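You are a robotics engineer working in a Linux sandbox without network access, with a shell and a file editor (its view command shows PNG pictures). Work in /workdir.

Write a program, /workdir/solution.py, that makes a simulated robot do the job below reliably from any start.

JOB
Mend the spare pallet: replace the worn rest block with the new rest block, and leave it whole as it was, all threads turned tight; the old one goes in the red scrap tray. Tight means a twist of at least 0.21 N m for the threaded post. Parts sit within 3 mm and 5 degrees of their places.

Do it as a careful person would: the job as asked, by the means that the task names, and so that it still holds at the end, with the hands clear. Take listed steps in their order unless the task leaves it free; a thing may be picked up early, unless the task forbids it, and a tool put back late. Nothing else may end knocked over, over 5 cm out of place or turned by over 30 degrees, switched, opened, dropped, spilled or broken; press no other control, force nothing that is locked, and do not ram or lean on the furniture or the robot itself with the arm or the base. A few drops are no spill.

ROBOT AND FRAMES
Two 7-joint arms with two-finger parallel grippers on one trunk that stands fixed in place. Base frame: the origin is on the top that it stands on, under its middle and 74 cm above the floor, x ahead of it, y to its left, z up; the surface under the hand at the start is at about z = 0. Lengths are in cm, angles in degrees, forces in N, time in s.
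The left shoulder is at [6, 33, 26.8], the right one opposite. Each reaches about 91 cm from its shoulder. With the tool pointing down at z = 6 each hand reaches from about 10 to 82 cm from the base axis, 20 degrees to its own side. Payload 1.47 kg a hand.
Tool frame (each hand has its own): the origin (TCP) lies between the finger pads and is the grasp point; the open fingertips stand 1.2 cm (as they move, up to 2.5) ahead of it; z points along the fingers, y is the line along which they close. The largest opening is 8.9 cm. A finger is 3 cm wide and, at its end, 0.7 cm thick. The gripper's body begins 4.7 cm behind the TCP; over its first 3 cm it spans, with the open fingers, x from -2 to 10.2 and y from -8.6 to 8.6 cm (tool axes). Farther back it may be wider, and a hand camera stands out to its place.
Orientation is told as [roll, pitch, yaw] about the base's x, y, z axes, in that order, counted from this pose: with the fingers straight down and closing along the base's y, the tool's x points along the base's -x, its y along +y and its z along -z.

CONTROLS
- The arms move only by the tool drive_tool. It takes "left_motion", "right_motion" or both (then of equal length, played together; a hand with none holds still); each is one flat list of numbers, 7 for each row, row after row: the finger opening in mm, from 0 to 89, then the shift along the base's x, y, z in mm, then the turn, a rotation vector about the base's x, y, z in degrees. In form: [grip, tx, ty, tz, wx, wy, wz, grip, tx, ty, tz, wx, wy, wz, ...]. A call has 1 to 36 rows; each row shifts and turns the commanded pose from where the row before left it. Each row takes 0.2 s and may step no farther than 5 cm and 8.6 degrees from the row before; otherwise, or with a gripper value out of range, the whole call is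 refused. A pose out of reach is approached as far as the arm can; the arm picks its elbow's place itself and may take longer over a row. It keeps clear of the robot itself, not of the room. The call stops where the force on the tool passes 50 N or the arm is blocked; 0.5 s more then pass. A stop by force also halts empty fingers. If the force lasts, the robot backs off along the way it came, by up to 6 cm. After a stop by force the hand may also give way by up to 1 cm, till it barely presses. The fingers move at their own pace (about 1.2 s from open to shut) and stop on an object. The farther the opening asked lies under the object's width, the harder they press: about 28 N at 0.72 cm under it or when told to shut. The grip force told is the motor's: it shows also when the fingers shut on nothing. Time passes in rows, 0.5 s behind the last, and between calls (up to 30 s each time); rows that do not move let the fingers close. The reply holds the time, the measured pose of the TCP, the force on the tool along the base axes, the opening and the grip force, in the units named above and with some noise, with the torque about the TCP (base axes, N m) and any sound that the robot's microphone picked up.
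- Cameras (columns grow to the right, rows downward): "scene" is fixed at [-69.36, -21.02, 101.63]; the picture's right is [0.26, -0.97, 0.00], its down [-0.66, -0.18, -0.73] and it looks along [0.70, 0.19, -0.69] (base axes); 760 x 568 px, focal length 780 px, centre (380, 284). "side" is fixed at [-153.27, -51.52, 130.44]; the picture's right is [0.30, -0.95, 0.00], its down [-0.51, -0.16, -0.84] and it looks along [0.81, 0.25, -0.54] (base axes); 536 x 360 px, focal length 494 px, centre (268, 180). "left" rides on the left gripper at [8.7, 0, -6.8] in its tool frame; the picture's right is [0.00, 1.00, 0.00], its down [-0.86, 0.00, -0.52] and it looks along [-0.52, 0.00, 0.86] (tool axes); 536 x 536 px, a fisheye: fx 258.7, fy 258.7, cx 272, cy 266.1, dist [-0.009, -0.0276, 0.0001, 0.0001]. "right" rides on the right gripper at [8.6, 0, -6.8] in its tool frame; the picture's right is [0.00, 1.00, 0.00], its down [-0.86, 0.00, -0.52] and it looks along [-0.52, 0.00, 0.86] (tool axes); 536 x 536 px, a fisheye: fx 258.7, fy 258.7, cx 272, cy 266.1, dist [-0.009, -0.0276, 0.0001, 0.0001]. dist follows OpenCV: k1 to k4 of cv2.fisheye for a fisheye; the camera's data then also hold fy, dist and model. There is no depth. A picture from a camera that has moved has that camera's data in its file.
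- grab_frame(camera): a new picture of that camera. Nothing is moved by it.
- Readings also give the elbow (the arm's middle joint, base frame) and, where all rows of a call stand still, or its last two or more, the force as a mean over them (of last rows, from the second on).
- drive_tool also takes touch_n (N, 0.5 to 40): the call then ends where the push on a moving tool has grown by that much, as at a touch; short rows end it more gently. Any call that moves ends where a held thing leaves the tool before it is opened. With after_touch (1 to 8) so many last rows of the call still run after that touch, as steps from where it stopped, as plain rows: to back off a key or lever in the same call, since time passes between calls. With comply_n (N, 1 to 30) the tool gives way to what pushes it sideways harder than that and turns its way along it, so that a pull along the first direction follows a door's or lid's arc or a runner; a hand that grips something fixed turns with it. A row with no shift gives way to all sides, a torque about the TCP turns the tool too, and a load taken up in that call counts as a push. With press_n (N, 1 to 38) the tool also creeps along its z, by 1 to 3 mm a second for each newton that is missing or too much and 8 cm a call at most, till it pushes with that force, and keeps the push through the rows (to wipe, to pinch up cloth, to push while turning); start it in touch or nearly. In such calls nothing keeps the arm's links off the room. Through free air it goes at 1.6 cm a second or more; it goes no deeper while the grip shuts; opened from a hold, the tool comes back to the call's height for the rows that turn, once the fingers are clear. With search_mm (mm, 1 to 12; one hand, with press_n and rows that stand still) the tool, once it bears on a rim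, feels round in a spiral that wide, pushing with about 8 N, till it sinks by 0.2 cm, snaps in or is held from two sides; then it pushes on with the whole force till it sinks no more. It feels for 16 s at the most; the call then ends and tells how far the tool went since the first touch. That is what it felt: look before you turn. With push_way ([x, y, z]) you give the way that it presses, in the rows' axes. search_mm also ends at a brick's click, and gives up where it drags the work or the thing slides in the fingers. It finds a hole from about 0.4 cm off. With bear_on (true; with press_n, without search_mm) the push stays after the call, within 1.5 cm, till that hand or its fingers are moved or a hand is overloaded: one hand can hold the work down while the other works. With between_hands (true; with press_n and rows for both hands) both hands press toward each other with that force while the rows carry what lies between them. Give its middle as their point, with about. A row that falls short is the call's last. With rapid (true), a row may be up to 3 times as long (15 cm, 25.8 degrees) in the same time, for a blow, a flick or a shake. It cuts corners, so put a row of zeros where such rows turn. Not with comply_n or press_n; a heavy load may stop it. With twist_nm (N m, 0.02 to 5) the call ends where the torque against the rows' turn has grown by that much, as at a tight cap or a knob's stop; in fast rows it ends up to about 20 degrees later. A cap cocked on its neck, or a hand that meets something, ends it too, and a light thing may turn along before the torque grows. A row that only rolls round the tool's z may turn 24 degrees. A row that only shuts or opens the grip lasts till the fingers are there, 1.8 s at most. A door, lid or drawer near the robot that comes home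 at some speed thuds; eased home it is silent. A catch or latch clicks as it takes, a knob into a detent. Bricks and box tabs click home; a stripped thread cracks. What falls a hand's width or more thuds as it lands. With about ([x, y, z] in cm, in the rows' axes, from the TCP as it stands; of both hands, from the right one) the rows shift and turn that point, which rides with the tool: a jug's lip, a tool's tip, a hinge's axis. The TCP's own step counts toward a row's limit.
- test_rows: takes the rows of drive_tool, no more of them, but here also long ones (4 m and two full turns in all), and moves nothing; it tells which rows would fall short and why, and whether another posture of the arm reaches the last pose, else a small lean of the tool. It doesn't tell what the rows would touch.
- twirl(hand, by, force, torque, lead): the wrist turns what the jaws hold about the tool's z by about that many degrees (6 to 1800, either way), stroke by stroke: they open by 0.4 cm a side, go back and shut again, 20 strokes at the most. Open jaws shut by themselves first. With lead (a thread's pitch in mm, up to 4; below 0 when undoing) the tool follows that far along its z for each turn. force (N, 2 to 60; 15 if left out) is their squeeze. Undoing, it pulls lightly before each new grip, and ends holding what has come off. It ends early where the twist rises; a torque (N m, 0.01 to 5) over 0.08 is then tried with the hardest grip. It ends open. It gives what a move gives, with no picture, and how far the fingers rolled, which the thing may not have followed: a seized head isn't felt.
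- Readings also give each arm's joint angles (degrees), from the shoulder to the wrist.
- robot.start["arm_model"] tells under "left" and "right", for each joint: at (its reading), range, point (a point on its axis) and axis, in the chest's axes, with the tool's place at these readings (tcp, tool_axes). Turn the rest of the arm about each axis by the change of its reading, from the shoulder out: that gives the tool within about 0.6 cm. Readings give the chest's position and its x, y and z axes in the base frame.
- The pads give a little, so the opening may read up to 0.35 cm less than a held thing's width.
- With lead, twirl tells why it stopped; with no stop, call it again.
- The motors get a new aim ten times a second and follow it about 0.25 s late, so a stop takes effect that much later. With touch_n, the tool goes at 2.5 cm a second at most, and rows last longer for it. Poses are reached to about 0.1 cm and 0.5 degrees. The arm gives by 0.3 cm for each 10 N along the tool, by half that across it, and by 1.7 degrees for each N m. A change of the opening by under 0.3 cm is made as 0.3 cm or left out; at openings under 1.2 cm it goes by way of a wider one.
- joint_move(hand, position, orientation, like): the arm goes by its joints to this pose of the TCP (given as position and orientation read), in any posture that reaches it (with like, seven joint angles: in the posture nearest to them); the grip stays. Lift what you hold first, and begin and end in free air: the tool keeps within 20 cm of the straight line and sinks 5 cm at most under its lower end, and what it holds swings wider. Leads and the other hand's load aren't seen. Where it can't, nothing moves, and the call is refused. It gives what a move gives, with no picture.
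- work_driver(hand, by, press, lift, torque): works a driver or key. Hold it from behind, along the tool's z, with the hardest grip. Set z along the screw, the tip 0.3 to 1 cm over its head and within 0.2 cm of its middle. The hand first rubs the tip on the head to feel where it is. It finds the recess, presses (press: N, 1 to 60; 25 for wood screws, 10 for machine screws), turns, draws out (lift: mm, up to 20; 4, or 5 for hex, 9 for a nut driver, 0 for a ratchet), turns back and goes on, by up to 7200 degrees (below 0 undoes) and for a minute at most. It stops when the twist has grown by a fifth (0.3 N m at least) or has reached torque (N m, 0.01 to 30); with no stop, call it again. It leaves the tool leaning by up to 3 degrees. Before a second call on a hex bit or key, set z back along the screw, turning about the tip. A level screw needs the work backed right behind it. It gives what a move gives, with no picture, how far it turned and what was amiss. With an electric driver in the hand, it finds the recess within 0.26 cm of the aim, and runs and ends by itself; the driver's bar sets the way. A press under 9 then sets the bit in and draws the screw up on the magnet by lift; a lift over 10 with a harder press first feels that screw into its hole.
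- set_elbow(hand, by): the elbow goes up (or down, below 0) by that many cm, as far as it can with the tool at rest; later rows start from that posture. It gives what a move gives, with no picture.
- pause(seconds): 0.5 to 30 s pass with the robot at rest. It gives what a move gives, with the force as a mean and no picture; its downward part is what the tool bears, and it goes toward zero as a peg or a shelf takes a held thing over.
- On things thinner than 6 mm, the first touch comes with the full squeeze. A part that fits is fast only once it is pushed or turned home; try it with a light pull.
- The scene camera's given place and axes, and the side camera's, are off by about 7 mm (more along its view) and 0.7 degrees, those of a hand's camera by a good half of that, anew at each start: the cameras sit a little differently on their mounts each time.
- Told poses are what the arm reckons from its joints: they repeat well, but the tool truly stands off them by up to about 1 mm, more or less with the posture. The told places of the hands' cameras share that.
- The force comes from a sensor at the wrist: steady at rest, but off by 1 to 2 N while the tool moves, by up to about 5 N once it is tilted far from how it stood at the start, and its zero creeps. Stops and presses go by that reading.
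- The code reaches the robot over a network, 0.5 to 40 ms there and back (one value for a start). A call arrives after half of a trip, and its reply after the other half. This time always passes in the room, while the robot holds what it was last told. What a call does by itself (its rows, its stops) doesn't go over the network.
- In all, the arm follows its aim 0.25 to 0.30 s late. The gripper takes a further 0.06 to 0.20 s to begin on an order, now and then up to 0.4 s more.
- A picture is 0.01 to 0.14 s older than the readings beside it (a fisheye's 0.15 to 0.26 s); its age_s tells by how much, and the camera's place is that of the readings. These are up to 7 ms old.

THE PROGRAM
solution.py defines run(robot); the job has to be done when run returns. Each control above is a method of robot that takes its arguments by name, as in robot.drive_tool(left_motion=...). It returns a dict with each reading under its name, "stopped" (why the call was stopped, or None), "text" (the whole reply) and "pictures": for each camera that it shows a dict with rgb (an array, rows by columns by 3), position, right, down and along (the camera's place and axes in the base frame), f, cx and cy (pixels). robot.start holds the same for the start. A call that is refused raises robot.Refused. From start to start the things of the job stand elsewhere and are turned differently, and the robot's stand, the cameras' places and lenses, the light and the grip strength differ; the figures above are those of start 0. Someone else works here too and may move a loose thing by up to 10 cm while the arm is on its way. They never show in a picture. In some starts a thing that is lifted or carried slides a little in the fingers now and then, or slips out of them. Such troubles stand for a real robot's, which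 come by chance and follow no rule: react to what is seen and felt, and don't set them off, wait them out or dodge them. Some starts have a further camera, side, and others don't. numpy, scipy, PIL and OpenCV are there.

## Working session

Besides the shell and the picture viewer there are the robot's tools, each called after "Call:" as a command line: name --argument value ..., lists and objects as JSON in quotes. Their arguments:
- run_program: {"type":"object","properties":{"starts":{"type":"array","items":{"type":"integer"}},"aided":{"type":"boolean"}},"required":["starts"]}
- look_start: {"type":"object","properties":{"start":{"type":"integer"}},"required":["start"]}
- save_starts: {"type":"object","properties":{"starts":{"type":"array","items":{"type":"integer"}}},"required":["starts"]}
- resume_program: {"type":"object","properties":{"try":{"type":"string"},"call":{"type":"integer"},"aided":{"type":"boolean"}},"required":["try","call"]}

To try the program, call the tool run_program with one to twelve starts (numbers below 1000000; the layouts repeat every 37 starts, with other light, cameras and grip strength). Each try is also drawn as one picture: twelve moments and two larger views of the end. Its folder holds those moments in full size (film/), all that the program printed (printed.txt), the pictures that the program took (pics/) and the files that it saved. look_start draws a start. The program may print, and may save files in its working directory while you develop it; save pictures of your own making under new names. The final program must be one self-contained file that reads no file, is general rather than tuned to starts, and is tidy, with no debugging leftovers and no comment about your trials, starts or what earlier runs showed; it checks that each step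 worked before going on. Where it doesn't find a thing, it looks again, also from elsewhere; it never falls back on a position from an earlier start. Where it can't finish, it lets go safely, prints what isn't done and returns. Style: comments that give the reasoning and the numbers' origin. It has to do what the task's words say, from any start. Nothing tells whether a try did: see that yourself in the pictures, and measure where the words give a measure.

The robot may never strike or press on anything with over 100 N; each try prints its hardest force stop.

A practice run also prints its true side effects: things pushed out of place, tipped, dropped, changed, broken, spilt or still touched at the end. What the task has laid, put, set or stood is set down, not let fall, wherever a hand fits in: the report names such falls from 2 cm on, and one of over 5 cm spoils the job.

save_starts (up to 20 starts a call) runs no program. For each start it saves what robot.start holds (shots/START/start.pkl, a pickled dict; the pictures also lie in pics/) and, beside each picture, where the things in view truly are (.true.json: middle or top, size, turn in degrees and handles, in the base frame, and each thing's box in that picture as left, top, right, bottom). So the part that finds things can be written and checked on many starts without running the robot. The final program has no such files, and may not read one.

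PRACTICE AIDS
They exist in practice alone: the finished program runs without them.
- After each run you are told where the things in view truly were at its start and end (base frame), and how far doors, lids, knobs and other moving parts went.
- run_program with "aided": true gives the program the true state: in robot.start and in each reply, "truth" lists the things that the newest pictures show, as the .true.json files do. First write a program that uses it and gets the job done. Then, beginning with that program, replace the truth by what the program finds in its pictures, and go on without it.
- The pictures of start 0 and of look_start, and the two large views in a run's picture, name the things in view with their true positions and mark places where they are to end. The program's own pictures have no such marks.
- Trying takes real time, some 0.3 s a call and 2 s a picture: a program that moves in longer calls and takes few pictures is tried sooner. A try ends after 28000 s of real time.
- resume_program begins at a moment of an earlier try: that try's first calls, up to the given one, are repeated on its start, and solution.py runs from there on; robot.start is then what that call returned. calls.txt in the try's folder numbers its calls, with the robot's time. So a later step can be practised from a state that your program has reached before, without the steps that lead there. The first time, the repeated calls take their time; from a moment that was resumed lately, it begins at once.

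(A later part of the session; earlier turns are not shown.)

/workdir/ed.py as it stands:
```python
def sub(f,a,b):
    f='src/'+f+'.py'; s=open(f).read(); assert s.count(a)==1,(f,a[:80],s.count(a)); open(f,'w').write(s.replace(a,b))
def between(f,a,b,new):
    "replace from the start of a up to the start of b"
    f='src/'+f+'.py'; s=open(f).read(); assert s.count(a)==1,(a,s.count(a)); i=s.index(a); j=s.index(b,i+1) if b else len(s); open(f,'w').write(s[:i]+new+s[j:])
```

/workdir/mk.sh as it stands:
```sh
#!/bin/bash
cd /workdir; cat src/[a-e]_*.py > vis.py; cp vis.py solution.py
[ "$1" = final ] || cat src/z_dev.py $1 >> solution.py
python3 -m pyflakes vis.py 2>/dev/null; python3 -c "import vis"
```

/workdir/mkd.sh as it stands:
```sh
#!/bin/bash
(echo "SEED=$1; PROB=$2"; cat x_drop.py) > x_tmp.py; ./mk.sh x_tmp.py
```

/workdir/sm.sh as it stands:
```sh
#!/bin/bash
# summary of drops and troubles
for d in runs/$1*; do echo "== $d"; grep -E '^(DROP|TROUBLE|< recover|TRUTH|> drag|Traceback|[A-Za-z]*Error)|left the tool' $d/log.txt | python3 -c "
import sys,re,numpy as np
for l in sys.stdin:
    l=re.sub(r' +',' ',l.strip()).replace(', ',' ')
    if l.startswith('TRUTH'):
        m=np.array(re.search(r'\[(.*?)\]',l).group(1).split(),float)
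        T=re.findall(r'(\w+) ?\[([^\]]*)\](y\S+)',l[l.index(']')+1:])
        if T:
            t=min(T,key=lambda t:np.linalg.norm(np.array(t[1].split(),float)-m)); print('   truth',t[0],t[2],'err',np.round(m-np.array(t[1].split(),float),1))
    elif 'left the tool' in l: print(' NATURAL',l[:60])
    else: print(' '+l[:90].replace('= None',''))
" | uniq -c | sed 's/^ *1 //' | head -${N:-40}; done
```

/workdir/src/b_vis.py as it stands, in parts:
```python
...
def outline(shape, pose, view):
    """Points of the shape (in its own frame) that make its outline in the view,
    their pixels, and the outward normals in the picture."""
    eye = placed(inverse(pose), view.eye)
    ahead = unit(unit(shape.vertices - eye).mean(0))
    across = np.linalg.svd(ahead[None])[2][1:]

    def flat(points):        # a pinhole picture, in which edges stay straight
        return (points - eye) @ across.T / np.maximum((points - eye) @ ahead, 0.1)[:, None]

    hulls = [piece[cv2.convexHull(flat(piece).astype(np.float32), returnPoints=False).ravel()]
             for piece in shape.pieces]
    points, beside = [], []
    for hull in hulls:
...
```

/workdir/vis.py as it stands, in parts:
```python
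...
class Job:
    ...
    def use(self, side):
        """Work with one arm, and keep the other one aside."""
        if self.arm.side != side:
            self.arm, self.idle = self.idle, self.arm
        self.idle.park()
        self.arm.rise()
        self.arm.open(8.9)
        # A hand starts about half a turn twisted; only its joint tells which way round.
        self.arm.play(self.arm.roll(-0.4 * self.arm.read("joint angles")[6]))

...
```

```bash
cd /workdir && sed -i 's/    across = np.linalg.svd(ahead\[None\])\[2\]\[1:\]/    plane = np.linalg.svd(ahead[None])[2][1:]/; s/@ across.T/@ plane.T/' src/b_vis.py && ./mkd.sh 2 "(0.35,0.5,0.5,0.5,0.5,0.35)" && cat src/b_vis.py
```

```text
# ---------------------------------------------------------------- seeing

def ramp(value, zero, one):
    return np.clip((value - zero) / (one - zero), 0, 1)


def sample(image, pixels):
    """Interpolated values of an image at pixel positions; 0 outside it."""
    flat = np.clip(pixels.reshape(-1, 2), -9, 9999).astype(np.float32)
    count = len(flat)
    grid = np.resize(flat, (count // 1024 + 1, 1024, 2))   # remap limits each side's length
    values = cv2.remap(image, grid, None, cv2.INTER_LINEAR)
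    return values.reshape(-1, *image.shape[2:])[:count].reshape(pixels.shape[:-1] + image.shape[2:])


class View:
    """A picture, its camera, and for each colour how well each pixel shows it."""

    def __init__(self, picture, mount=np.zeros(6), tool=None, opening=None):
        self.focal = np.array([picture["f"], picture.get("fy", picture["f"])])
        self.centre = np.array([picture["cx"], picture["cy"]])
        self.dist = picture.get("dist")
        axes = np.array([picture["right"], picture["down"], picture["along"]]).T
        self.told = frame(picture["position"], Rotation.from_matrix(axes).as_matrix())
        self.remount(mount)
        self.screens = []         # (pose, size) boxes that may hide what is looked for
        rgb = picture["rgb"].astype(np.float32)
        self.valid = np.ones(rgb.shape[:2], np.float32)
        if tool is not None:
            self.hide_hand(tool, opening)
        # Most of any picture is grey table or wall: dividing by that grey takes
        # out brightness and colour cast.
        pixels = rgb[self.valid > 0][::7]
        grey = np.median(pixels[(pixels.min(1) > 0.72 * pixels.max(1)) & (pixels.min(1) > 50)], 0)
        self.light = (rgb / grey) ** 2.2          # blur is even-handed only in linear light
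        self.tone = cv2.GaussianBlur(rgb / grey, (0, 0), 0.7)
        red, green, blue = np.moveaxis(self.tone, 2, 0)
        self.shows = {
            "blue": ramp((blue - np.maximum(red, green)) / (blue + 0.2), 0.2, 0.35),
            "red": ramp((red - np.maximum(green, blue)) / (red + 0.2), 0.2, 0.35),
            "black": ramp(self.tone.max(2), 0.6, 0.4),
            # In glare, red and green both run into their limit.
            "brass": ramp((green - blue) / (red + 0.2), 0.08, 0.16)
            * np.maximum(ramp(red - green, 0, 0.06), ramp(rgb[..., 0], 235, 248)),
        }

    def remount(self, mount):
        self.pose = self.told @ nudge(mount)
        self.eye = self.pose[:3, 3]

    def project(self, points):
        seen = (points - self.eye) @ self.pose[:3, :3]
        if self.dist is None:
            return self.centre + self.focal * seen[..., :2] / np.maximum(seen[..., 2:], 1e-3)
        angle = np.minimum(np.arctan2(norm(seen[..., :2]), seen[..., 2]), 1.5)
        radius = angle * np.polyval([*self.dist[::-1], 1], angle ** 2)
        return self.centre + self.focal * unit(seen[..., :2]) * radius[..., None]

    def hide_hand(self, tool, opening):
        """Rule out the fisheye's black rim, the gripper's body and its fingers."""
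        height, width = self.valid.shape
        rows, columns = np.mgrid[:height, :width]
        self.valid[np.hypot(columns - width / 2, rows - height / 2) > width / 2 - 6] = 0
        self.valid[int(self.project(placed(tool, [3.3, 0, -4.7]))[1]):] = 0
        inner, tip = opening / 2 - 0.1, fingertip(opening) + 0.15
        pad = lattice((-1.7, 1.7), (inner, inner + 1.3), (tip, -3.0))
        links = lattice((-2.2, 2.2), (inner, inner + 3.2), (-2.0, -4.7))
        for side, piece in itertools.product((1, -1), (pad, links)):
            self.hide(placed(tool, piece.reshape(-1, 3) * [1, side, 1]))

    def hide(self, points):
        """Rule out the part of the picture that the points span."""
        cv2.fillConvexPoly(self.valid, cv2.convexHull(self.project(points).astype(np.int32)), 0)


def fingertip(opening):
    """How far the tips stand ahead of the TCP. They swing on links 5.7 cm long:
    1.2 cm when wide open, 2.5 cm when nearly shut."""
    return np.sqrt(5.7 ** 2 - (opening / 2 - 0.75) ** 2) - 3.14


def agreement(views, colour, points):
    """For each point, the share of views that show the colour there. Half a view
    is added against it, so that one view alone counts for less than several."""
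    votes = count = 0
    for view in views:
        pixels = view.project(points)
        valid = sample(view.valid, pixels)
        votes, count = votes + valid * sample(view.shows[colour], pixels), count + valid
    return votes / (count + 0.5)


def outline(shape, pose, view):
    """Points of the shape (in its own frame) that make its outline in the view,
    their pixels, and the outward normals in the picture."""
    eye = placed(inverse(pose), view.eye)
    ahead = unit(unit(shape.vertices - eye).mean(0))
    plane = np.linalg.svd(ahead[None])[2][1:]

    def flat(points):        # a pinhole picture, in which edges stay straight
        return (points - eye) @ plane.T / np.maximum((points - eye) @ ahead, 0.1)[:, None]

    hulls = [piece[cv2.convexHull(flat(piece).astype(np.float32), returnPoints=False).ravel()]
             for piece in shape.pieces]
    points, beside = [], []
    for hull in hulls:
        edges = np.roll(hull, -1, 0) - hull
        along = np.r_[0, np.cumsum(norm(edges))]
        marks = np.linspace(0, along[-1], 70, endpoint=False) + 0.1
        index = np.minimum(np.searchsorted(along, marks) - 1, len(hull) - 1)
        on_edge = hull[index] + unit(edges[index]) * (marks - along[index])[:, None]
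        outward = unit(np.cross(edges[index], on_edge - eye))
        outward *= np.sign(np.sum(outward * (on_edge - hull.mean(0)), 1))[:, None]
        bare = np.ones(len(marks), bool)
        for other in hulls:
            if other is not hull:
                ring = flat(other).astype(np.float32)
                bare &= [cv2.pointPolygonTest(ring, tuple(map(float, spot)), False) < 0
                         for spot in flat(on_edge + 0.15 * outward)]
        points.append(on_edge[bare])
        beside.append(np.stack([unit(edges[index]), outward], 1)[bare])
    points, beside = np.vstack(points), np.vstack(beside)
    pixels = view.project(placed(pose, points))
    along, outward = np.moveaxis(view.project(placed(pose, points[:, None] + 0.01 * beside)), 1, 0) - pixels
    normals = unit(along[:, ::-1] * [1, -1])
    normals *= np.sign(np.sum(normals * outward, 1))[:, None]
    keep = sample(view.valid, pixels[:, None] + normals[:, None] * [[-3], [3]]).min(1) > 0.9
    for screen in view.screens:
        keep &= ~crosses(*screen, view.eye, placed(pose, points))
    return points[keep], pixels[keep], normals[keep]


def match(shape, pose, views, band=2.5, shifts=np.zeros(3)):
    """0 to 1: the share of the outline with the colour just inside and not just
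    outside. With an array of small shifts of the pose, one share for each."""
    steps = []
    for view in views:
        points, _, normals = outline(shape, pose, view)
        pixels = view.project(placed(pose, points) + shifts[..., None, :])
        beside = np.stack([pixels - band * normals, pixels + band * normals])
        step = np.subtract(*sample(view.shows[shape.colour], beside))
        if shape.colour == "black":       # glare greys it and shadow darkens the table, but a contrast stays
            inside, outside = sample(view.tone, beside).max(-1)
            step = np.maximum(step, ramp(outside / (inside + 0.05), 1.3, 1.8) * ramp(inside, 0.9, 0.7))
        steps.append(step)
    steps = np.concatenate(steps, -1)
    return steps.sum(-1) / max(steps.shape[-1], 30)


def edges_near(shape, pose, view, window):
    """Pair outline points with the colour's edges within the window (cm)."""
    points, pixels, normals = outline(shape, pose, view)
    reach = int(window * view.focal[0] / norm(placed(pose, shape.middle) - view.eye)) + 2
    offsets = np.arange(-reach - 3, reach + 4)
    line = pixels[:, None] + normals[:, None] * offsets[:, None]
    shown = sample(view.shows[shape.colour], line)
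    step = ndimage.correlate1d(shown, np.array([1, 1, 1, 0, -1, -1, -1]) / 3, mode="nearest")
    step *= ndimage.minimum_filter1d(sample(view.valid, line), 5)
    best = np.argmax(step * (1 - 0.4 * np.abs(offsets) / reach), 1)
    good = step[np.arange(len(best)), best] > 0.5
    points, normals, pixels = points[good], normals[good], line[np.arange(len(best)), best][good]
    # To a fraction of a pixel: the light across the edge is a blend of the light
    # on its two sides, and the inner share adds up to the edge's place.
    offsets = np.arange(-2.75, 3, 0.5)
    for _ in range(2):
        light = sample(view.light, pixels[:, None] + normals[:, None] * offsets[:, None])
        inner, outer = light[:, :2].mean(1, keepdims=True), light[:, -2:].mean(1, keepdims=True)
        share = np.sum((light - outer) * (inner - outer), 2) / (norm(inner - outer) ** 2 + 1e-6)
        pixels = pixels + normals * np.clip(share.sum(1) * 0.5 - 3, -1.5, 1.5)[:, None]
    return points, pixels, normals


# What a fit may change, of the three shifts and the three turns.
FLAT, SHIFT, STANDING, LOOSE = [0, 1, 5], [0, 1, 2], [0, 1, 2, 5], [0, 1, 2, 3, 4, 5]


def fit(shape, pose, views, free, window=0.8):
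    """Move the pose until the shape's outline lies on the edges in all views."""
    first = pose
    for reach in (window, window, window / 2, window / 4, 0.1, 0.1):
        pairs = [(view, *edges_near(shape, pose, view, reach)) for view in views]

        def moved(change):
            six = np.zeros(6)
            six[free] = change
            return shifted(spun(pose, turn(six[3:], 1), placed(pose, shape.middle)), six[:3])

        def misses(change):       # the last term holds still what the views leave open
            trial = moved(change)
            return np.concatenate(
                [np.sum((view.project(placed(trial, points)) - pixels) * normals, 1)
                 for view, points, pixels, normals in pairs]
                + [change * np.array([1, 1, 1, 0.1, 0.1, 0.1])[free]])

        pose = moved(least_squares(misses, np.zeros(len(free)), loss="cauchy",
                                   f_scale=0.3 + 3 * reach, max_nfev=8).x)
    if shape is POST:             # nothing shows how it is turned about its axis
        pose = pose @ level([0, 0, 0], bearing(first[:3, 0] @ pose[:3, :3]))
    return pose


def lying_ways(shape):
    """The turns in which the shape can come to rest, upright first."""
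    if shape is POST:
        ways = [(np.eye(3), [0]), (turn(Y, 90), range(0, 180, 10))]
    elif shape is BLOCK:          # on a side it rests on flange and top, 10 degrees past level
        ways = [(np.eye(3), range(0, 180, 15))]
        ways += [(turn(axis, 100), range(0, 360, 20)) for axis in (X, Y)]
        ways += [(turn(X, 180), range(0, 180, 20))]
    else:
        ways = [(np.eye(3), range(0, 180, 10))]
    return [turn(UP, yaw) @ way for way, yaws in ways for yaw in yaws]


def resting(shape, axes):
    """The pose in which the shape, so turned, lies on the table over the origin."""
    return frame(-UP * ((shape.vertices - shape.middle) @ axes[2]).min(), axes) @ frame(-shape.middle)


def search(shape, views, centre, reach, taken, likely=()):
    """The best fitting pose of the shape within reach of a point, or None.

    Where all views show the shape's colour, there may be something of that
    colour. Each such clump is tried with the shape in each way it can lie, and so
    are the likely poses. Taken are (pose, size) boxes that hold something else."""
    step = 0.8
    grid = square(centre, reach, step, np.arange(0.5, shape.size[2] + 5, step))
    filled = agreement(views, shape.colour, grid) > 0.68
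    for pose, size in taken:
        filled &= box_distance(pose, size, grid) > 0.5
    labels, count = ndimage.label(filled)
    sizes = np.bincount(labels.ravel(), minlength=count + 1)[1:]
    found = [fit(shape, pose, views, free, 1.6) for pose in likely for free in (FLAT, LOOSE)]
    for label in np.argsort(-sizes)[:4]:
        if sizes[label] * step ** 3 < 0.1 * shape.size.prod():
            break
        # Glare and dark neighbours put a clump's middle up to 2.5 cm off.
        middle, tries = grid[labels == label + 1].mean(0), []
        for axes in lying_ways(shape):
            pose = shifted(resting(shape, axes), middle * [1, 1, 0])
            rest = placed(pose, shape.middle)[2]
            shifts = square((0, 0), 2.4, step, [*RESTS, max(middle[2] - rest, DECK / 2)]).reshape(-1, 3)
            scores = match(shape, pose, views, 4, shifts)
            tries.append((scores.max(), shifted(pose, shifts[np.argmax(scores)])))
        tries.sort(key=lambda pair: -pair[0])
        found += [fit(shape, pose, views, LOOSE, 1.2) for _, pose in tries[:3]]
    # An outline tells little of a small tilt, so each find is also tried level.
    for pose in [pose for pose in found if tilt(pose) < 25]:
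        rest = RESTS[np.argmin(np.abs(RESTS - pose[2, 3]))]
        pose = level([*pose[:2, 3], rest], bearing(pose[:3, 0]))
        found += [fit(shape, pose, views, free) for free in (FLAT, STANDING)]
    # A tilt has to fit clearly better than a level pose to be believed.
    found = [(match(shape, pose, views) - 0.01 * min(tilt(pose), 5), pose) for pose in found
             if all(box_distance(*box, placed(pose, shape.middle)) > 0.3 for box in taken)
             and placed(pose, shape.vertices)[:, 2].min() > -1]
    score, pose = max(found, key=lambda pair: pair[0], default=(0, None))
    return pose if score > 0.52 else None


def box_distance(pose, size, points):
    """Distance of points from a box that stands on the pose's origin."""
    beyond = np.abs(placed(inverse(pose), points) - UP * size[2] / 2) - np.asarray(size) / 2
    return norm(np.maximum(beyond, 0)) + np.minimum(beyond.max(-1), 0)


def crosses(pose, size, eye, points):
    """Whether the lines of sight to the points pass through such a box."""
    start, ends = (placed(inverse(pose), each) - UP * size[2] / 2 for each in (eye, points))
    shares = (np.multiply.outer([-0.5, 0.5], size)[:, None] - start) / (ends - start + 1e-9)
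    enter, leave = shares.min(0).max(1), shares.max(0).min(1)
    return (enter < np.minimum(leave, 1)) & (leave > 0)


def guess_seat(views):
    """The point midway between two blue uprights 12 cm apart, or None."""
    grid = lattice(np.arange(0, 70, 0.75), np.arange(-65, 65, 0.75), np.linspace(6, 17.5, 6))
    # The views are not calibrated yet, which blurs a post by about 1 cm.
    blue = ndimage.maximum_filter(agreement(views, "blue", grid).mean(2), 2)
    spots = grid[:, :, 0][blue > 0.2] * [1, 1, 0]
    blue = blue[blue > 0.2]
    best = np.argsort(-blue)[:400]
    spots, blue = spots[best], blue[best]
    paired = np.abs(norm(spots[:, None] - spots) - 12) < 1
    if not paired.any():
        return None
    first, second = np.unravel_index(np.argmax(paired * np.outer(blue, blue)), paired.shape)
    return (spots[first] + spots[second]) / 2


def hole_map(view, grid, step):
    """How well each point of a level grid looks like the middle of a corner hole."""
    pixels = view.project(grid)
    image = sample(view.tone, pixels).mean(-1)
    half = int(round(0.8 / step))
    disc = np.hypot(*np.mgrid[-half:half + 1, -half:half + 1]) * step > HOLE_RADIUS
    template = cv2.GaussianBlur(disc.astype(np.float32), (0, 0), 0.07 / step)
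    score = np.pad(cv2.matchTemplate(image, template, cv2.TM_CCOEFF_NORMED), half)
    dark = image < 0.6 * ndimage.maximum_filter(image, 2 * half)
    return np.nan_to_num(score) * dark * sample(view.valid, pixels)


def holes_near(pallet, view, reach):
    """(hole, pixel) for each corner hole that shows about where the pose says."""
    found = []
    angles = np.radians(np.arange(0, 360, 15))
    spokes = np.c_[np.cos(angles), np.sin(angles), 0 * angles]
    radii = np.arange(0.11, 0.9, 0.02)
    for hole, expected in zip(HOLES, placed(pallet, HOLES)):
        grid = square(expected, reach + 0.8, 0.05, [DECK])[:, :, 0]
        score = hole_map(view, grid, 0.05)
        if score.max() < 0.75:
            continue
        middle = grid[np.unravel_index(np.argmax(score), score.shape)]
        for _ in range(2):        # the dark length of each spoke gives the rim
            light = sample(view.tone, view.project(middle + spokes[:, None] * radii[:, None])).mean(-1)
            dark, bright = light[:, :4].mean(), light[:, -4:].mean(1, keepdims=True)
            rim = 0.1 + 0.02 * (1 - np.clip((light - dark) / np.maximum(bright - dark, 0.01), 0, 1)).sum(1)
            middle = middle + 2 * (rim[:, None] * spokes).mean(0)
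        if rim.std() < 0.05 and abs(rim.mean() - HOLE_RADIUS) < 0.12:
            found.append((hole, view.project(middle)))
    return found


def hole_pattern(view, centre, yaw):
    """(score, pose) of the best fit of the pallet's holes to those in one view."""
    step = 0.1
    grid = square(centre, 34, step, [DECK])[:, :, 0]
    score = hole_map(view, grid, step).astype(np.float32)
    peaks = (score == ndimage.maximum_filter(score, 15)) & (score > 0.7)
    spots = grid[peaks][np.argsort(-score[peaks])[:30]]
    # A camera that is a degree off on its mount distorts the pattern by about 0.5 cm.
    score = ndimage.maximum_filter(score, 15)
    found = []
    for first, second in itertools.combinations(spots, 2):
        for one, other in itertools.permutations(HOLES, 2):
            if abs(norm(second - first) - norm(other - one)) < 1.2:
                pose = (level((first + second) / 2, bearing(second - first) - bearing(other - one))
                        @ frame(-(one + other) / 2))
                shown = sample(score, (placed(pose, HOLES) - grid[0, 0])[:, 1::-1] / step)
                side = -norm(pose[:2, 3] - centre[:2]) / 30 if yaw is None else pose[:3, 0] @ heading(yaw)
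                if (shown > 0.7).sum() >= 3:
                    found.append((shown.sum() + 0.3 * side, pose))
    return max(found, key=lambda pair: pair[0], default=(0, None))


def search_pallet(views, centre, yaw=None):
    """The pallet's pose from the pattern of its holes, or None. The pattern is
    alike after half a turn: the seat is the side nearer to the given yaw or,
    without one, to the centre."""
    found = sorted((hole_pattern(view, centre, yaw) for view in views), key=lambda pair: -pair[0])
    best = found[0][1]
    if best is None:
        return None
    alike = [pose[:3, 3] for _, pose in found if pose is not None and gap(pose, best) < 5]
    return frame(np.mean(alike, 0), best[:3, :3])


def fit_pallet(pallet, views, mount=None):
    """The pallet's pose by its holes, or None if too few of them bear it out.
    A given mount (the camera's error on the hand) is fitted along, in place."""
    reach = 0.8 if mount is None else 3.0     # an unknown mount can shift a view by 2 cm
    seen = [(view, hole, pixel) for view in views for hole, pixel in holes_near(pallet, view, reach)]
    if len({tuple(hole) for _, hole, _ in seen}) < 2:
        return None

    def moved(change):
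        return pallet @ level([change[0], change[1], 0], change[2])

    def misses(change):
        if mount is not None:
            for view in views:
                view.remount(change[3:])
        pose = moved(change)
        # The mount is off by about 0.4 cm and 0.4 degrees, a hole by 0.2 pixels.
        return np.concatenate([view.project(placed(pose, hole)) - pixel for view, hole, pixel in seen]
                              + [change[3:] * 0.2 / 0.4])

    result = least_squares(misses, np.zeros(3) if mount is None else np.r_[0, 0, 0, mount],
                           loss="soft_l1", f_scale=0.3)
    if np.median(np.abs(misses(result.x)[:2 * len(seen)])) > 1.0:
        return None
    if mount is not None:
        mount[:] = result.x[3:]
    return moved(result.x)
```

Call:
run_program --starts '[80,83]' --aided true

```text
start 80: the program ran to its end; ended at 751 s after 493 calls; force stops 0; side effects: none; picture: runs/031_start80/film.png
truly, at the start (base frame, cm): new rest block middle [11.6, 20.7, 3.3], turned 130.0 degrees; keeper plate middle [27.0, 22.5, 4.1], turned -135.0 degrees; threaded post middle [31.3, 26.7, 11.5], turned -135.0 degrees; threaded post middle [22.8, 18.2, 11.5], turned -135.0 degrees; worn rest block middle [27.0, 22.5, 5.7], turned -135.0 degrees; red scrap tray top [12.9, -8.7, 0.4], turned -153.0 degrees; spare pallet middle [30.7, 18.8, 3.0], turned -135.0 degrees; post stand middle [49.7, 37.5, 1.5], turned -163.0 degrees
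truly, at the end (base frame, cm): new rest block middle [27.0, 22.5, 5.7], turned -135.0 degrees; keeper plate middle [27.1, 22.5, 4.1], turned -135.0 degrees; threaded post middle [31.2, 26.7, 11.4], turned -141.0 degrees; threaded post middle [22.7, 18.3, 11.4], turned -128.0 degrees; worn rest block middle [12.9, -8.4, 3.7], turned 147.0 degrees; red scrap tray top [12.9, -8.7, 0.4], turned -153.0 degrees; spare pallet middle [30.7, 18.8, 3.0], turned -135.0 degrees; leaflet middle [51.5, 2.2, 13.3], turned -121.0 degrees; post stand middle [49.7, 37.5, 1.5], turned -163.0 degrees; scrap tray middle [12.9, -8.7, 2.5], turned -153.0 degrees
Trouble to put the new block on: it slipped out of the fingers.
Trouble to screw post 2 on: it slipped out of the fingers.
The pallet is mended.

start 83: the program ran to its end; ended at 500 s after 1134 calls; force stops 0; side effects: none; picture: runs/031_start83/film.png
truly, at the start (base frame, cm): new rest block middle [0.5, 16.1, 3.3], turned -3.0 degrees; keeper plate middle [27.0, 29.6, 4.1], turned -135.0 degrees; threaded post middle [31.3, 33.8, 11.5], turned -135.0 degrees; threaded post middle [22.8, 25.3, 11.5], turned -135.0 degrees; worn rest block middle [27.0, 29.6, 5.7], turned -135.0 degrees; red scrap tray top [16.2, -4.8, 0.4], turned -147.0 degrees; post stand middle [44.1, 45.2, 1.5], turned -98.0 degrees; spare pallet middle [30.7, 25.8, 3.0], turned -135.0 degrees
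truly, at the end (base frame, cm): new rest block middle [11.5, 24.2, 3.2], turned -136.0 degrees; keeper plate middle [24.0, 49.6, 0.5], turned -106.0 degrees; threaded post middle [36.2, 56.6, 6.9], turned -37.0 degrees; threaded post middle [15.2, 10.7, 6.9], turned 33.0 degrees; worn rest block middle [16.1, -4.6, 3.7], turned 122.0 degrees; red scrap tray top [16.2, -4.8, 0.4], turned -147.0 degrees; scrap tray middle [16.2, -4.8, 2.5], turned -147.0 degrees; spare pallet middle [30.7, 25.9, 3.0], turned -135.0 degrees
Trouble to take post 1 off: it is stuck.
Trouble to take post 2 off: it slipped out of the fingers.
Trouble to take post 2 off: the hand could not get round it.
Trouble to put the worn block in the tray: the arm was stopped: stopped in row 7 (left hand): the held thing left the tool; the commanded pose is now the measured one.
Trouble to put the new block on: it slipped out of the fingers.
Trouble to put the new block on: the arm finds no way there.
Trouble to put the new block on: the arm finds no way there.
Trouble to put the new block on: the arm finds no way there.
Trouble to put the new block on: the arm finds no way there.
Trouble to put the new block on: the arm finds no way there.
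Trouble to put the new block on: the arm finds no way there.
Not done: put the new block on, and all after it (the arm finds no way there).
```

```bash
cd /workdir && ./sm.sh 031; grep -n "DROP\|TROUBLE" runs/031_start83/log.txt | head -20
```

```text
== runs/031_start80
 DROP take post 0.51 [38.04 35.86 4.26]y-116.2t0.0
 DROP put the new 0.11 [12.45 20.87 4.45]y133.3t0.7
 TROUBLE it slipped out of the fingers
   truth new y129.0t0 err [0.1 0.  0. ]
 < recover <new block [12.03 20.83 0. ]y128.6t0.0>  cpu3.3
 DROP screw post 0.46 [17.14 5.42 4.45]y-179.2t0.1
 TROUBLE it slipped out of the fingers
   truth thre y-67.0t0 err [ 0.1  0.1 -0.1]
 < recover <post [17.18 5.52 0. ]y-179.2t0.0>  cpu2.2
== runs/031_start83
 TROUBLE it is stuck
   truth thre y178.0t0 err [-0.2  0.1 -0. ]
 < recover <post [31.01 33.92 5.01]y-135.1t0.0>  cpu2.7
 DROP take post 0.73 [18.89 12.9 3.81]y146.7t0.4
 TROUBLE it slipped out of the fingers
   truth thre y-41.0t90 err [-0.2  0.2 -0.1]
 < recover <post [20.85 14.27 1.43]y-131.7t90.2>  cpu2.4
 > drag <post [20.85 14.27 1.43]y-131.7t90.2>
 TROUBLE the hand could not get round it
   truth thre y-41.0t90 err [-0.2  0.2 -0. ]
 < recover <post [9.99 4.74 1.44]y48.4t89.5>  cpu2.0
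 NATURAL #249 t372.6 n26 [31.88 22.85 12.18] [-0.3 -0.1 -160.2] F [0.
 NATURAL TROUBLE the arm was stopped: stopped in row 7 (left hand): t
   truth worn y-148.0t90 err [-0.1  0.2  0. ]
 < recover <worn block [30.78 24.66 5.56]y32.6t90.2>  cpu4.4
 DROP put the new 0.49 [14.34 17.36 14.87]y-135.9t0.4
 TROUBLE it slipped out of the fingers
   truth new y-136.0t99 err [-0.2  0.1  0.1]
 < recover <new block [ 9.01 21.98 3.86]y-131.8t99.1>  cpu2.7
 > drag <new block [ 9.01 21.98 3.86]y-131.8t99.1>
 TROUBLE the arm finds no way there
 > drag <new block [ 9.01 21.98 3.86]y-131.8t99.1>
 TROUBLE the arm finds no way there
 > drag <new block [ 9.01 21.98 3.86]y-131.8t99.1>
 TROUBLE the arm finds no way there
 > drag <new block [ 9.01 21.98 3.86]y-131.8t99.1>
 TROUBLE the arm finds no way there
 > drag <new block [ 9.01 21.98 3.86]y-131.8t99.1>
 TROUBLE the arm finds no way there
 > drag <new block [ 9.01 21.98 3.86]y-131.8t99.1>
 TROUBLE the arm finds no way there
85:TROUBLE it is stuck
225:DROP take post 0.73 [18.89 12.9   3.81]y146.7t0.4
227:TROUBLE it slipped out of the fingers
272:TROUBLE the hand could not get round it
395:TROUBLE the arm was stopped: stopped in row 7 (left hand): the held thing left the tool; the commanded pose is now the measured one
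505:DROP put the new 0.49 [14.34 17.36 14.87]y-135.9t0.4
507:TROUBLE it slipped out of the fingers
670:TROUBLE the arm finds no way there
811:TROUBLE the arm finds no way there
952:TROUBLE the arm finds no way there
1093:TROUBLE the arm finds no way there
1234:TROUBLE the arm finds no way there
1375:TROUBLE the arm finds no way there
```

View /workdir/runs/031_start83/film.png

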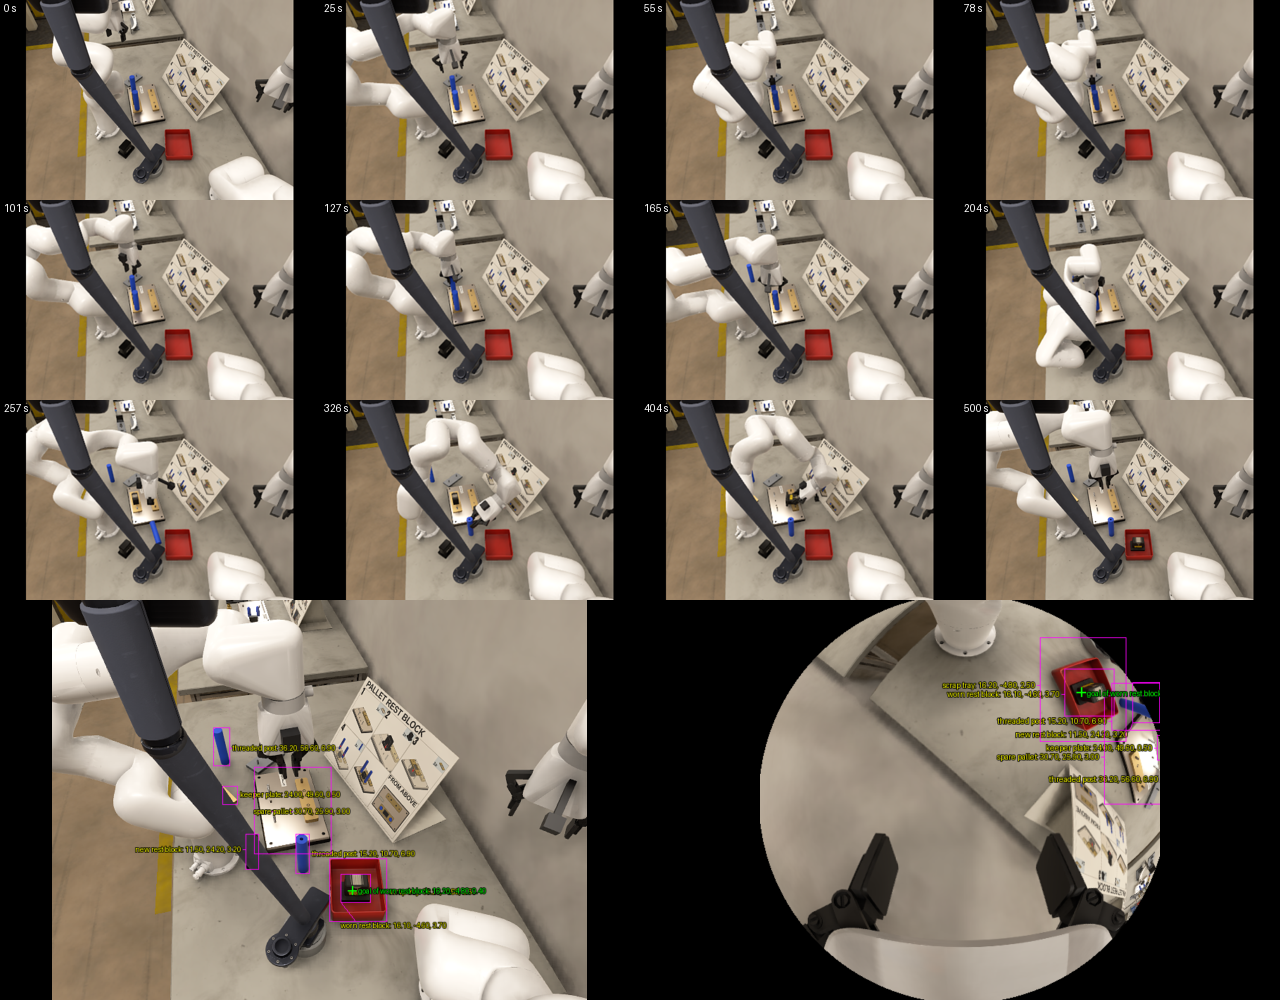

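```bash
cd /workdir && sed -n 28,130p runs/031_start83/log.txt | grep -v test_rows | sed -e 's/ q \[[^]]*\]//; s/, / /g; s/  */ /g' | cut -c1-220
```

```text
drift [ 0.02 0.01 -0.02] [-0.02 -0.22 0.02]
 #22 picture
 #24 t23.7 n10 [27.82 29.85 28.96] [-0.2 0.0 51.7] F [0.03 0.05 -0.09] T 0.0 w 8.88 0.0 e [-4 56 43] 
 #25 ELBOW t25.1 [27.79 29.82 28.99] [0.0 0.0 51.7] e [-13.5 39.21 48.41] None t: 25.1 left_position: [27.79 29.82 28.99] left_orientation: [0.0 0.0 51.7] left_force: [-0.1 -
drift [ 0.02 0. -0.01] [0. 0. 0.02]
 #26 picture
< fit_pallet = [26.86 29.71 2.4 ]y-135.1t0.0 
< search = [15.81 -4.94 -0.31]y32.5t0.0 cpu1.8
< discover <scrap tray [15.81 -4.94 0. ]y32.5t0.0> = None cpu1.8
< search = [ 0.4 16.26 0. ]y177.4t0.0 cpu8.8
< discover <new block [ 0.4 16.26 0. ]y177.4t0.0> = None cpu8.8
< survey = None pallet [26.86 29.71 2.4 ]y-135.1t0.0 cpu12.8
< attempt = None cpu12.8
> attempt take post 1 off <post [31.1 33.94 4.6 ]y-135.1t0.0>
< choose <post [31.1 33.94 4.6 ]y-135.1t0.0> = (<grip w3.0 [ 0. 0. 11.7] lean0 c0.0> [35.86 56.71 0. ]y-150.0t0.0) 
> take <post [31.1 33.94 4.6 ]y-135.1t0.0> <grip w3.0 [ 0. 0. 11.7] lean0 c0.0>
> unscrew <post [31.1 33.94 4.6 ]y-135.1t0.0> <grip w3.0 [ 0. 0. 11.7] lean0 c0.0>
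 #29 t38.5 n1 [27.79 29.82 28.97] [0.0 0.0 51.7] F [-0.06 -0.03 0.1] T 0.0 w 5.2 0.1 e [-14 39 48] 
 #31 t40.1 n5 [31.12 33.98 23.26] [-0.2 0.0 52.0] F [0.52 0.05 -0.26] T 0.0 w 5.2 0.0 e [-11 38 50] 
drift [ 0.02 0.04 -0.04] [-0.12 -0.16 -0.15]
 #32 picture
< fit_pallet = [26.9 29.76 2.4 ]y-135.3t0.0 
< check_pallet = None pallet [26.86 29.71 2.4 ]y-135.1t0.0 
< confirm <post [31.1 33.95 4.6 ]y-135.1t0.0> = 0.01 
 #33 t41.0 n1 [31.09 33.98 21.23] [-0.1 0.0 52.0] F [0.0 0.0 -0.1] T 0.0 w 5.2 0.1 e [-11 38 51] 
 #34 t44.1 n13 touch_n=5 [31.11 34.0 16.33] [-0.2 0.0 52.0] F [0.14 0.03 0.09] T 0.0 w 5.2 0.0 e [-10 38 52] 
 #35 picture
< confirm <post [31.14 33.97 4.6 ]y-135.1t0.0> = 0.04 
 #36 picture
 #37 t45.0 n1 [31.12 33.99 16.34] [-0.2 0.0 52.0] F [0.08 -0.06 0.15] T 0.0 w 5.2 0.1 e [-10 38 52] 
 #38 t45.8 n1 [31.07 33.94 17.28] [-0.2 0.0 52.0] F [0.2 -0.4 0.1] T 0.0 w 5.2 0.1 e [-10 38 51] 
 #39 t46.9 n3 [31.11 33.95 16.43] [-0.1 0.0 52.0] F [0.1 0.1 0.0] T 0.0 w 5.2 0.0 e [-10 38 52] 
 #40 t47.8 n1 [31.11 33.95 16.42] [-0.1 0.0 52.0] F [0.15 0.06 0.21] T 0.0 w 4.19 0.0 e [-10 38 52] 
 #41 t49.1 n4 [31.11 33.95 16.43] [-0.1 0.0 52.0] F [0.17 0.07 0.23] T 0.0 w 4.19 0.1 e [-10 38 52] 
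 #42 t50.9 n3 [31.22 33.84 16.46] [-0.4 0.0 52.0] F [2.91 -2.73 0.05] T -0.01 w 2.91 23.8 e [-10 38 51] 
 #43 t54.8 n17 [31.22 33.85 16.56] [0.1 -0.2 -47.8] F [4.5 -2.97 -6.51] T -0.02 w 2.91 24.1 e [-7 16 47] 
 #44 t55.5 n1 [31.22 33.86 16.56] [0.1 -0.2 -47.9] F [2.2 -4.9 0.0] T 0.01 w 2.91 23.9 e [-7 16 47] 
 #45 t57.1 n1 [31.22 33.84 16.55] [0.1 -0.2 -47.9] F [0.18 -0.03 0.16] T 0.0 w 4.16 0.1 e [-7 16 47] 
 #46 t60.6 n15 [31.14 33.96 16.55] [0.1 0.1 51.9] F [-0.1 -0.16 0.18] T 0.0 w 4.16 0.1 e [-10 38 51] 
 #47 t62.3 n3 [31.25 33.84 16.56] [-0.2 0.1 51.9] F [3.17 -3.1 0.06] T -0.03 w 2.96 26.1 e [-10 38 51] 
 #48 t66.3 n17 [31.23 33.85 16.68] [0.2 -0.3 -48.2] F [6.08 -5.26 -8.29] T 0.0 w 2.96 25.4 e [-7 16 47] 
 #49 t67.0 n1 [31.23 33.85 16.67] [0.1 -0.3 -48.2] F [3.6 -5.1 -3.7] T 0.03 w 2.96 24.8 e [-7 16 47] 
 #50 t68.5 n1 [31.23 33.84 16.67] [0.2 -0.3 -48.2] F [0.1 -0.19 0.1] T 0.0 w 4.16 0.0 e [-7 16 47] 
 #51 t72.1 n15 [31.14 33.92 16.64] [0.1 0.0 52.1] F [-0.14 0.01 0.12] T 0.0 w 4.16 0.1 e [-10 38 52] 
 #52 t73.8 n3 [31.27 33.86 16.77] [-0.1 -0.1 52.1] F [2.27 -2.25 -0.07] T 0.01 w 2.91 24.8 e [-10 38 52] 
 #53 t77.7 n17 [31.23 33.85 16.85] [0.2 -0.1 -47.9] F [3.57 -2.56 -4.62] T -0.02 w 2.91 24.6 e [-7 16 47] 
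 #54 t78.4 n1 [31.23 33.85 16.85] [0.2 -0.1 -47.9] F [1.5 -2.4 -0.1] T -0.01 w 2.91 24.4 e [-7 16 47] 
 #55 t79.6 n1 [31.13 33.99 16.82] [0.2 -0.1 -47.9] F [0.42 -0.61 -0.19] T 0.0 w 4.16 0.0 e [-7 16 47] 
 #56 t83.1 n15 [31.14 33.94 16.81] [-0.1 0.1 52.0] F [-0.07 0.0 0.07] T 0.01 w 4.16 0.1 e [-10 38 51] 
 #57 t84.8 n3 [31.23 33.86 16.83] [-0.3 0.1 52.0] F [2.6 -2.61 0.0] T 0.0 w 2.96 25.2 e [-10 38 52] 
 #58 t88.7 n17 [31.12 33.99 17.18] [0.1 -0.1 -47.9] F [0.06 -1.56 -0.04] T -0.03 w 2.91 25.2 e [-7 15 47] 
< unscrew <post [31.07 33.91 5.48]y-135.1t0.0> = None 
 #59 t89.8 n3 touch_n=12 [31.07 33.99 17.18] [0.0 0.0 -47.9] F [-1.5 -0.3 -0.2] T 0.01 w 2.91 25.1 e [-7 15 47] STOP row 3 (left hand): the force on the tool changed by as much as was asked; the c
TROUBLE it is stuck
!! take it is stuck
> let_go
 #60 t91.0 n1 [31.09 33.99 17.2] [0.1 0.0 -47.9] F [-0.17 -0.2 -0.11] T 0.0 w 4.24 0.1 e [-7 15 47] 
 #61 t94.1 n13 touch_n=15 [31.09 33.97 23.2] [0.1 -0.1 -47.8] F [0.1 -0.2 -0.1] T 0.0 w 4.24 0.1 e [-7 15 47] 
 #62 ELBOW t95.3 [31.11 33.96 23.17] [0.0 -0.1 -47.9] e [-10.6 25.19 50.21] None t: 95.3 left_position: [31.11 33.96 23.17] left_orientation: [0.0 -0.1 -47.9] left_force: [0.3 
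< let_go = None 
> recover <post [31.07 33.91 5.48]y-135.1t0.0 LOST>
 #65 t96.8 n5 [31.13 33.92 24.0] [0.2 -0.1 -67.9] F [0.15 -0.23 0.0] T 0.0 w 4.24 0.0 e [-11 27 50] 
drift [0.06 0.01 0. ] [-0.02 -0.22 0.03]
 #66 picture
 #68 t100.7 n16 [31.09 33.91 24.0] [0.1 -0.1 -177.9] F [-0.08 -0.12 -0.07] T 0.0 w 4.24 0.0 e [-11 38 51] 
drift [0.02 0. 0. ] [-0.1 0.1 0.03]
 #69 picture
 #71 t104.6 n16 [31.08 33.87 24.01] [-0.3 0.0 72.1] F [-0.01 -0.05 0.08] T 0.0 w 4.24 0.0 e [-9 50 47] 
 #72 ELBOW t106.3 [31.08 33.87 24.02] [-0.2 0.0 72.1] e [-8.81 49.19 46.89] None t: 106.3 left_position: [31.08 33.87 24.02] left_orientation: [-0.2 0.0 72.1] left_force: [0.1 
drift [ 0.01 -0.04 0.02] [-0.06 -0.19 0.03]
 #73 picture
< fit_pallet = [26.8 29.69 2.4 ]y-134.9t0.0 
< check_pallet = None pallet [26.86 29.71 2.4 ]y-135.1t0.0 
< search = [31.01 33.92 5.01]y-135.1t0.0 cpu2.1
TRUTH [31.01 33.92 11.86] new [0.5 16.1 3.3]y-3.0t0 keep[27.0 29.6 4.1]y-135.0t0 thre[31.2 33.8 11.9]y178.0t0 thre[22.7 25.3 11.5]y-135.0t0 worn[27.0 29.6 5.7]y-135.0t0
< recover <post [31.01 33.92 5.01]y-135.1t0.0> = None cpu2.7
< choose <post [31.01 33.92 5.01]y-135.1t0.0> = (<grip w3.0 [ 0. 0. 11.7] lean0 c0.0> [35.86 56.71 0. ]y-150.0t0.0) 
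> take <post [31.01 33.92 5.01]y-135.1t0.0> <grip w3.0 [ 0. 0. 11.7] lean0 c0.0>
> unscrew <post [31.01 33.92 5.01]y-135.1t0.0> <grip w3.0 [ 0. 0. 11.7] lean0 c0.0>
 #76 t109.9 n1 [31.08 33.87 24.01] [-0.2 0.0 72.1] F [0.03 -0.16 0.03] T 0.0 w 5.15 0.1 e [-9 49 47] 
 #78 t111.5 n5 [31.12 33.9 23.65] [-0.1 0.3 52.3] F [0.08 -0.08 0.15] T 0.0 w 5.15 0.1 e [-8 51 46] 
 #79 ELBOW t112.8 [31.1 33.89 23.67] [0.0 0.2 52.3] e [-11.3 38.3 50.38] None t: 112.8 left_position: [31.1 33.89 23.67] left_orientation: [0.0 0.2 52.3] left_force: [-0.2 0
drift [ 0.09 -0.03 -0.04] [-0.16 0.12 0.19]
 #80 picture
< fit_pallet = [26.87 29.73 2.4 ]y-135.1t0.0 
< check_pallet = None pallet [26.86 29.71 2.4 ]y-135.1t0.0 
< confirm <post [31.02 33.93 5.01]y-135.1t0.0> = 0.01 
 #81 t113.6 n1 [31.04 33.94 21.64] [0.0 0.3 52.3] F [0.1 -0.2 0.1] T 0.0 w 5.15 0.0 e [-11 38 51] 
 #82 t116.8 n13 touch_n=5 [31.11 33.9 16.7] [-0.1 0.2 52.3] F [0.22 -0.15 0.28] T 0.0 w 5.15 0.1 e [-10 38 52] 
 #83 picture
< confirm <post [31.05 33.95 5.01]y-135.1t0.0> = 0.03 
 #84 picture
```

```bash
cd /workdir && cat > e1.py <<'EOF'
from ed import *
sub('e_job','# A hand starts about half a turn twisted; only its joint tells which way round.','# At rest a hand is twisted by about half a turn; only its joint tells which way round.')
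EOF
python3 e1.py; ./mk.sh; awk 'length>120' vis.py
```

```text
            middle, rim = (sample(view.tone[..., 2], view.project(placed(end, radius * ring))) for radius in (0.2, 0.95))
        poses = [frame(eye - heading(way) * 8.7, turn(UP, way + 180) @ DOWN) for way in outward + np.arange(-90, 91, 30)]
            if len(torques) >= 4 and np.median(torques[-4:]) < 0.07 or np.median([0] * 10 + torques[-20:]) > 1.4 * TIGHT:
```

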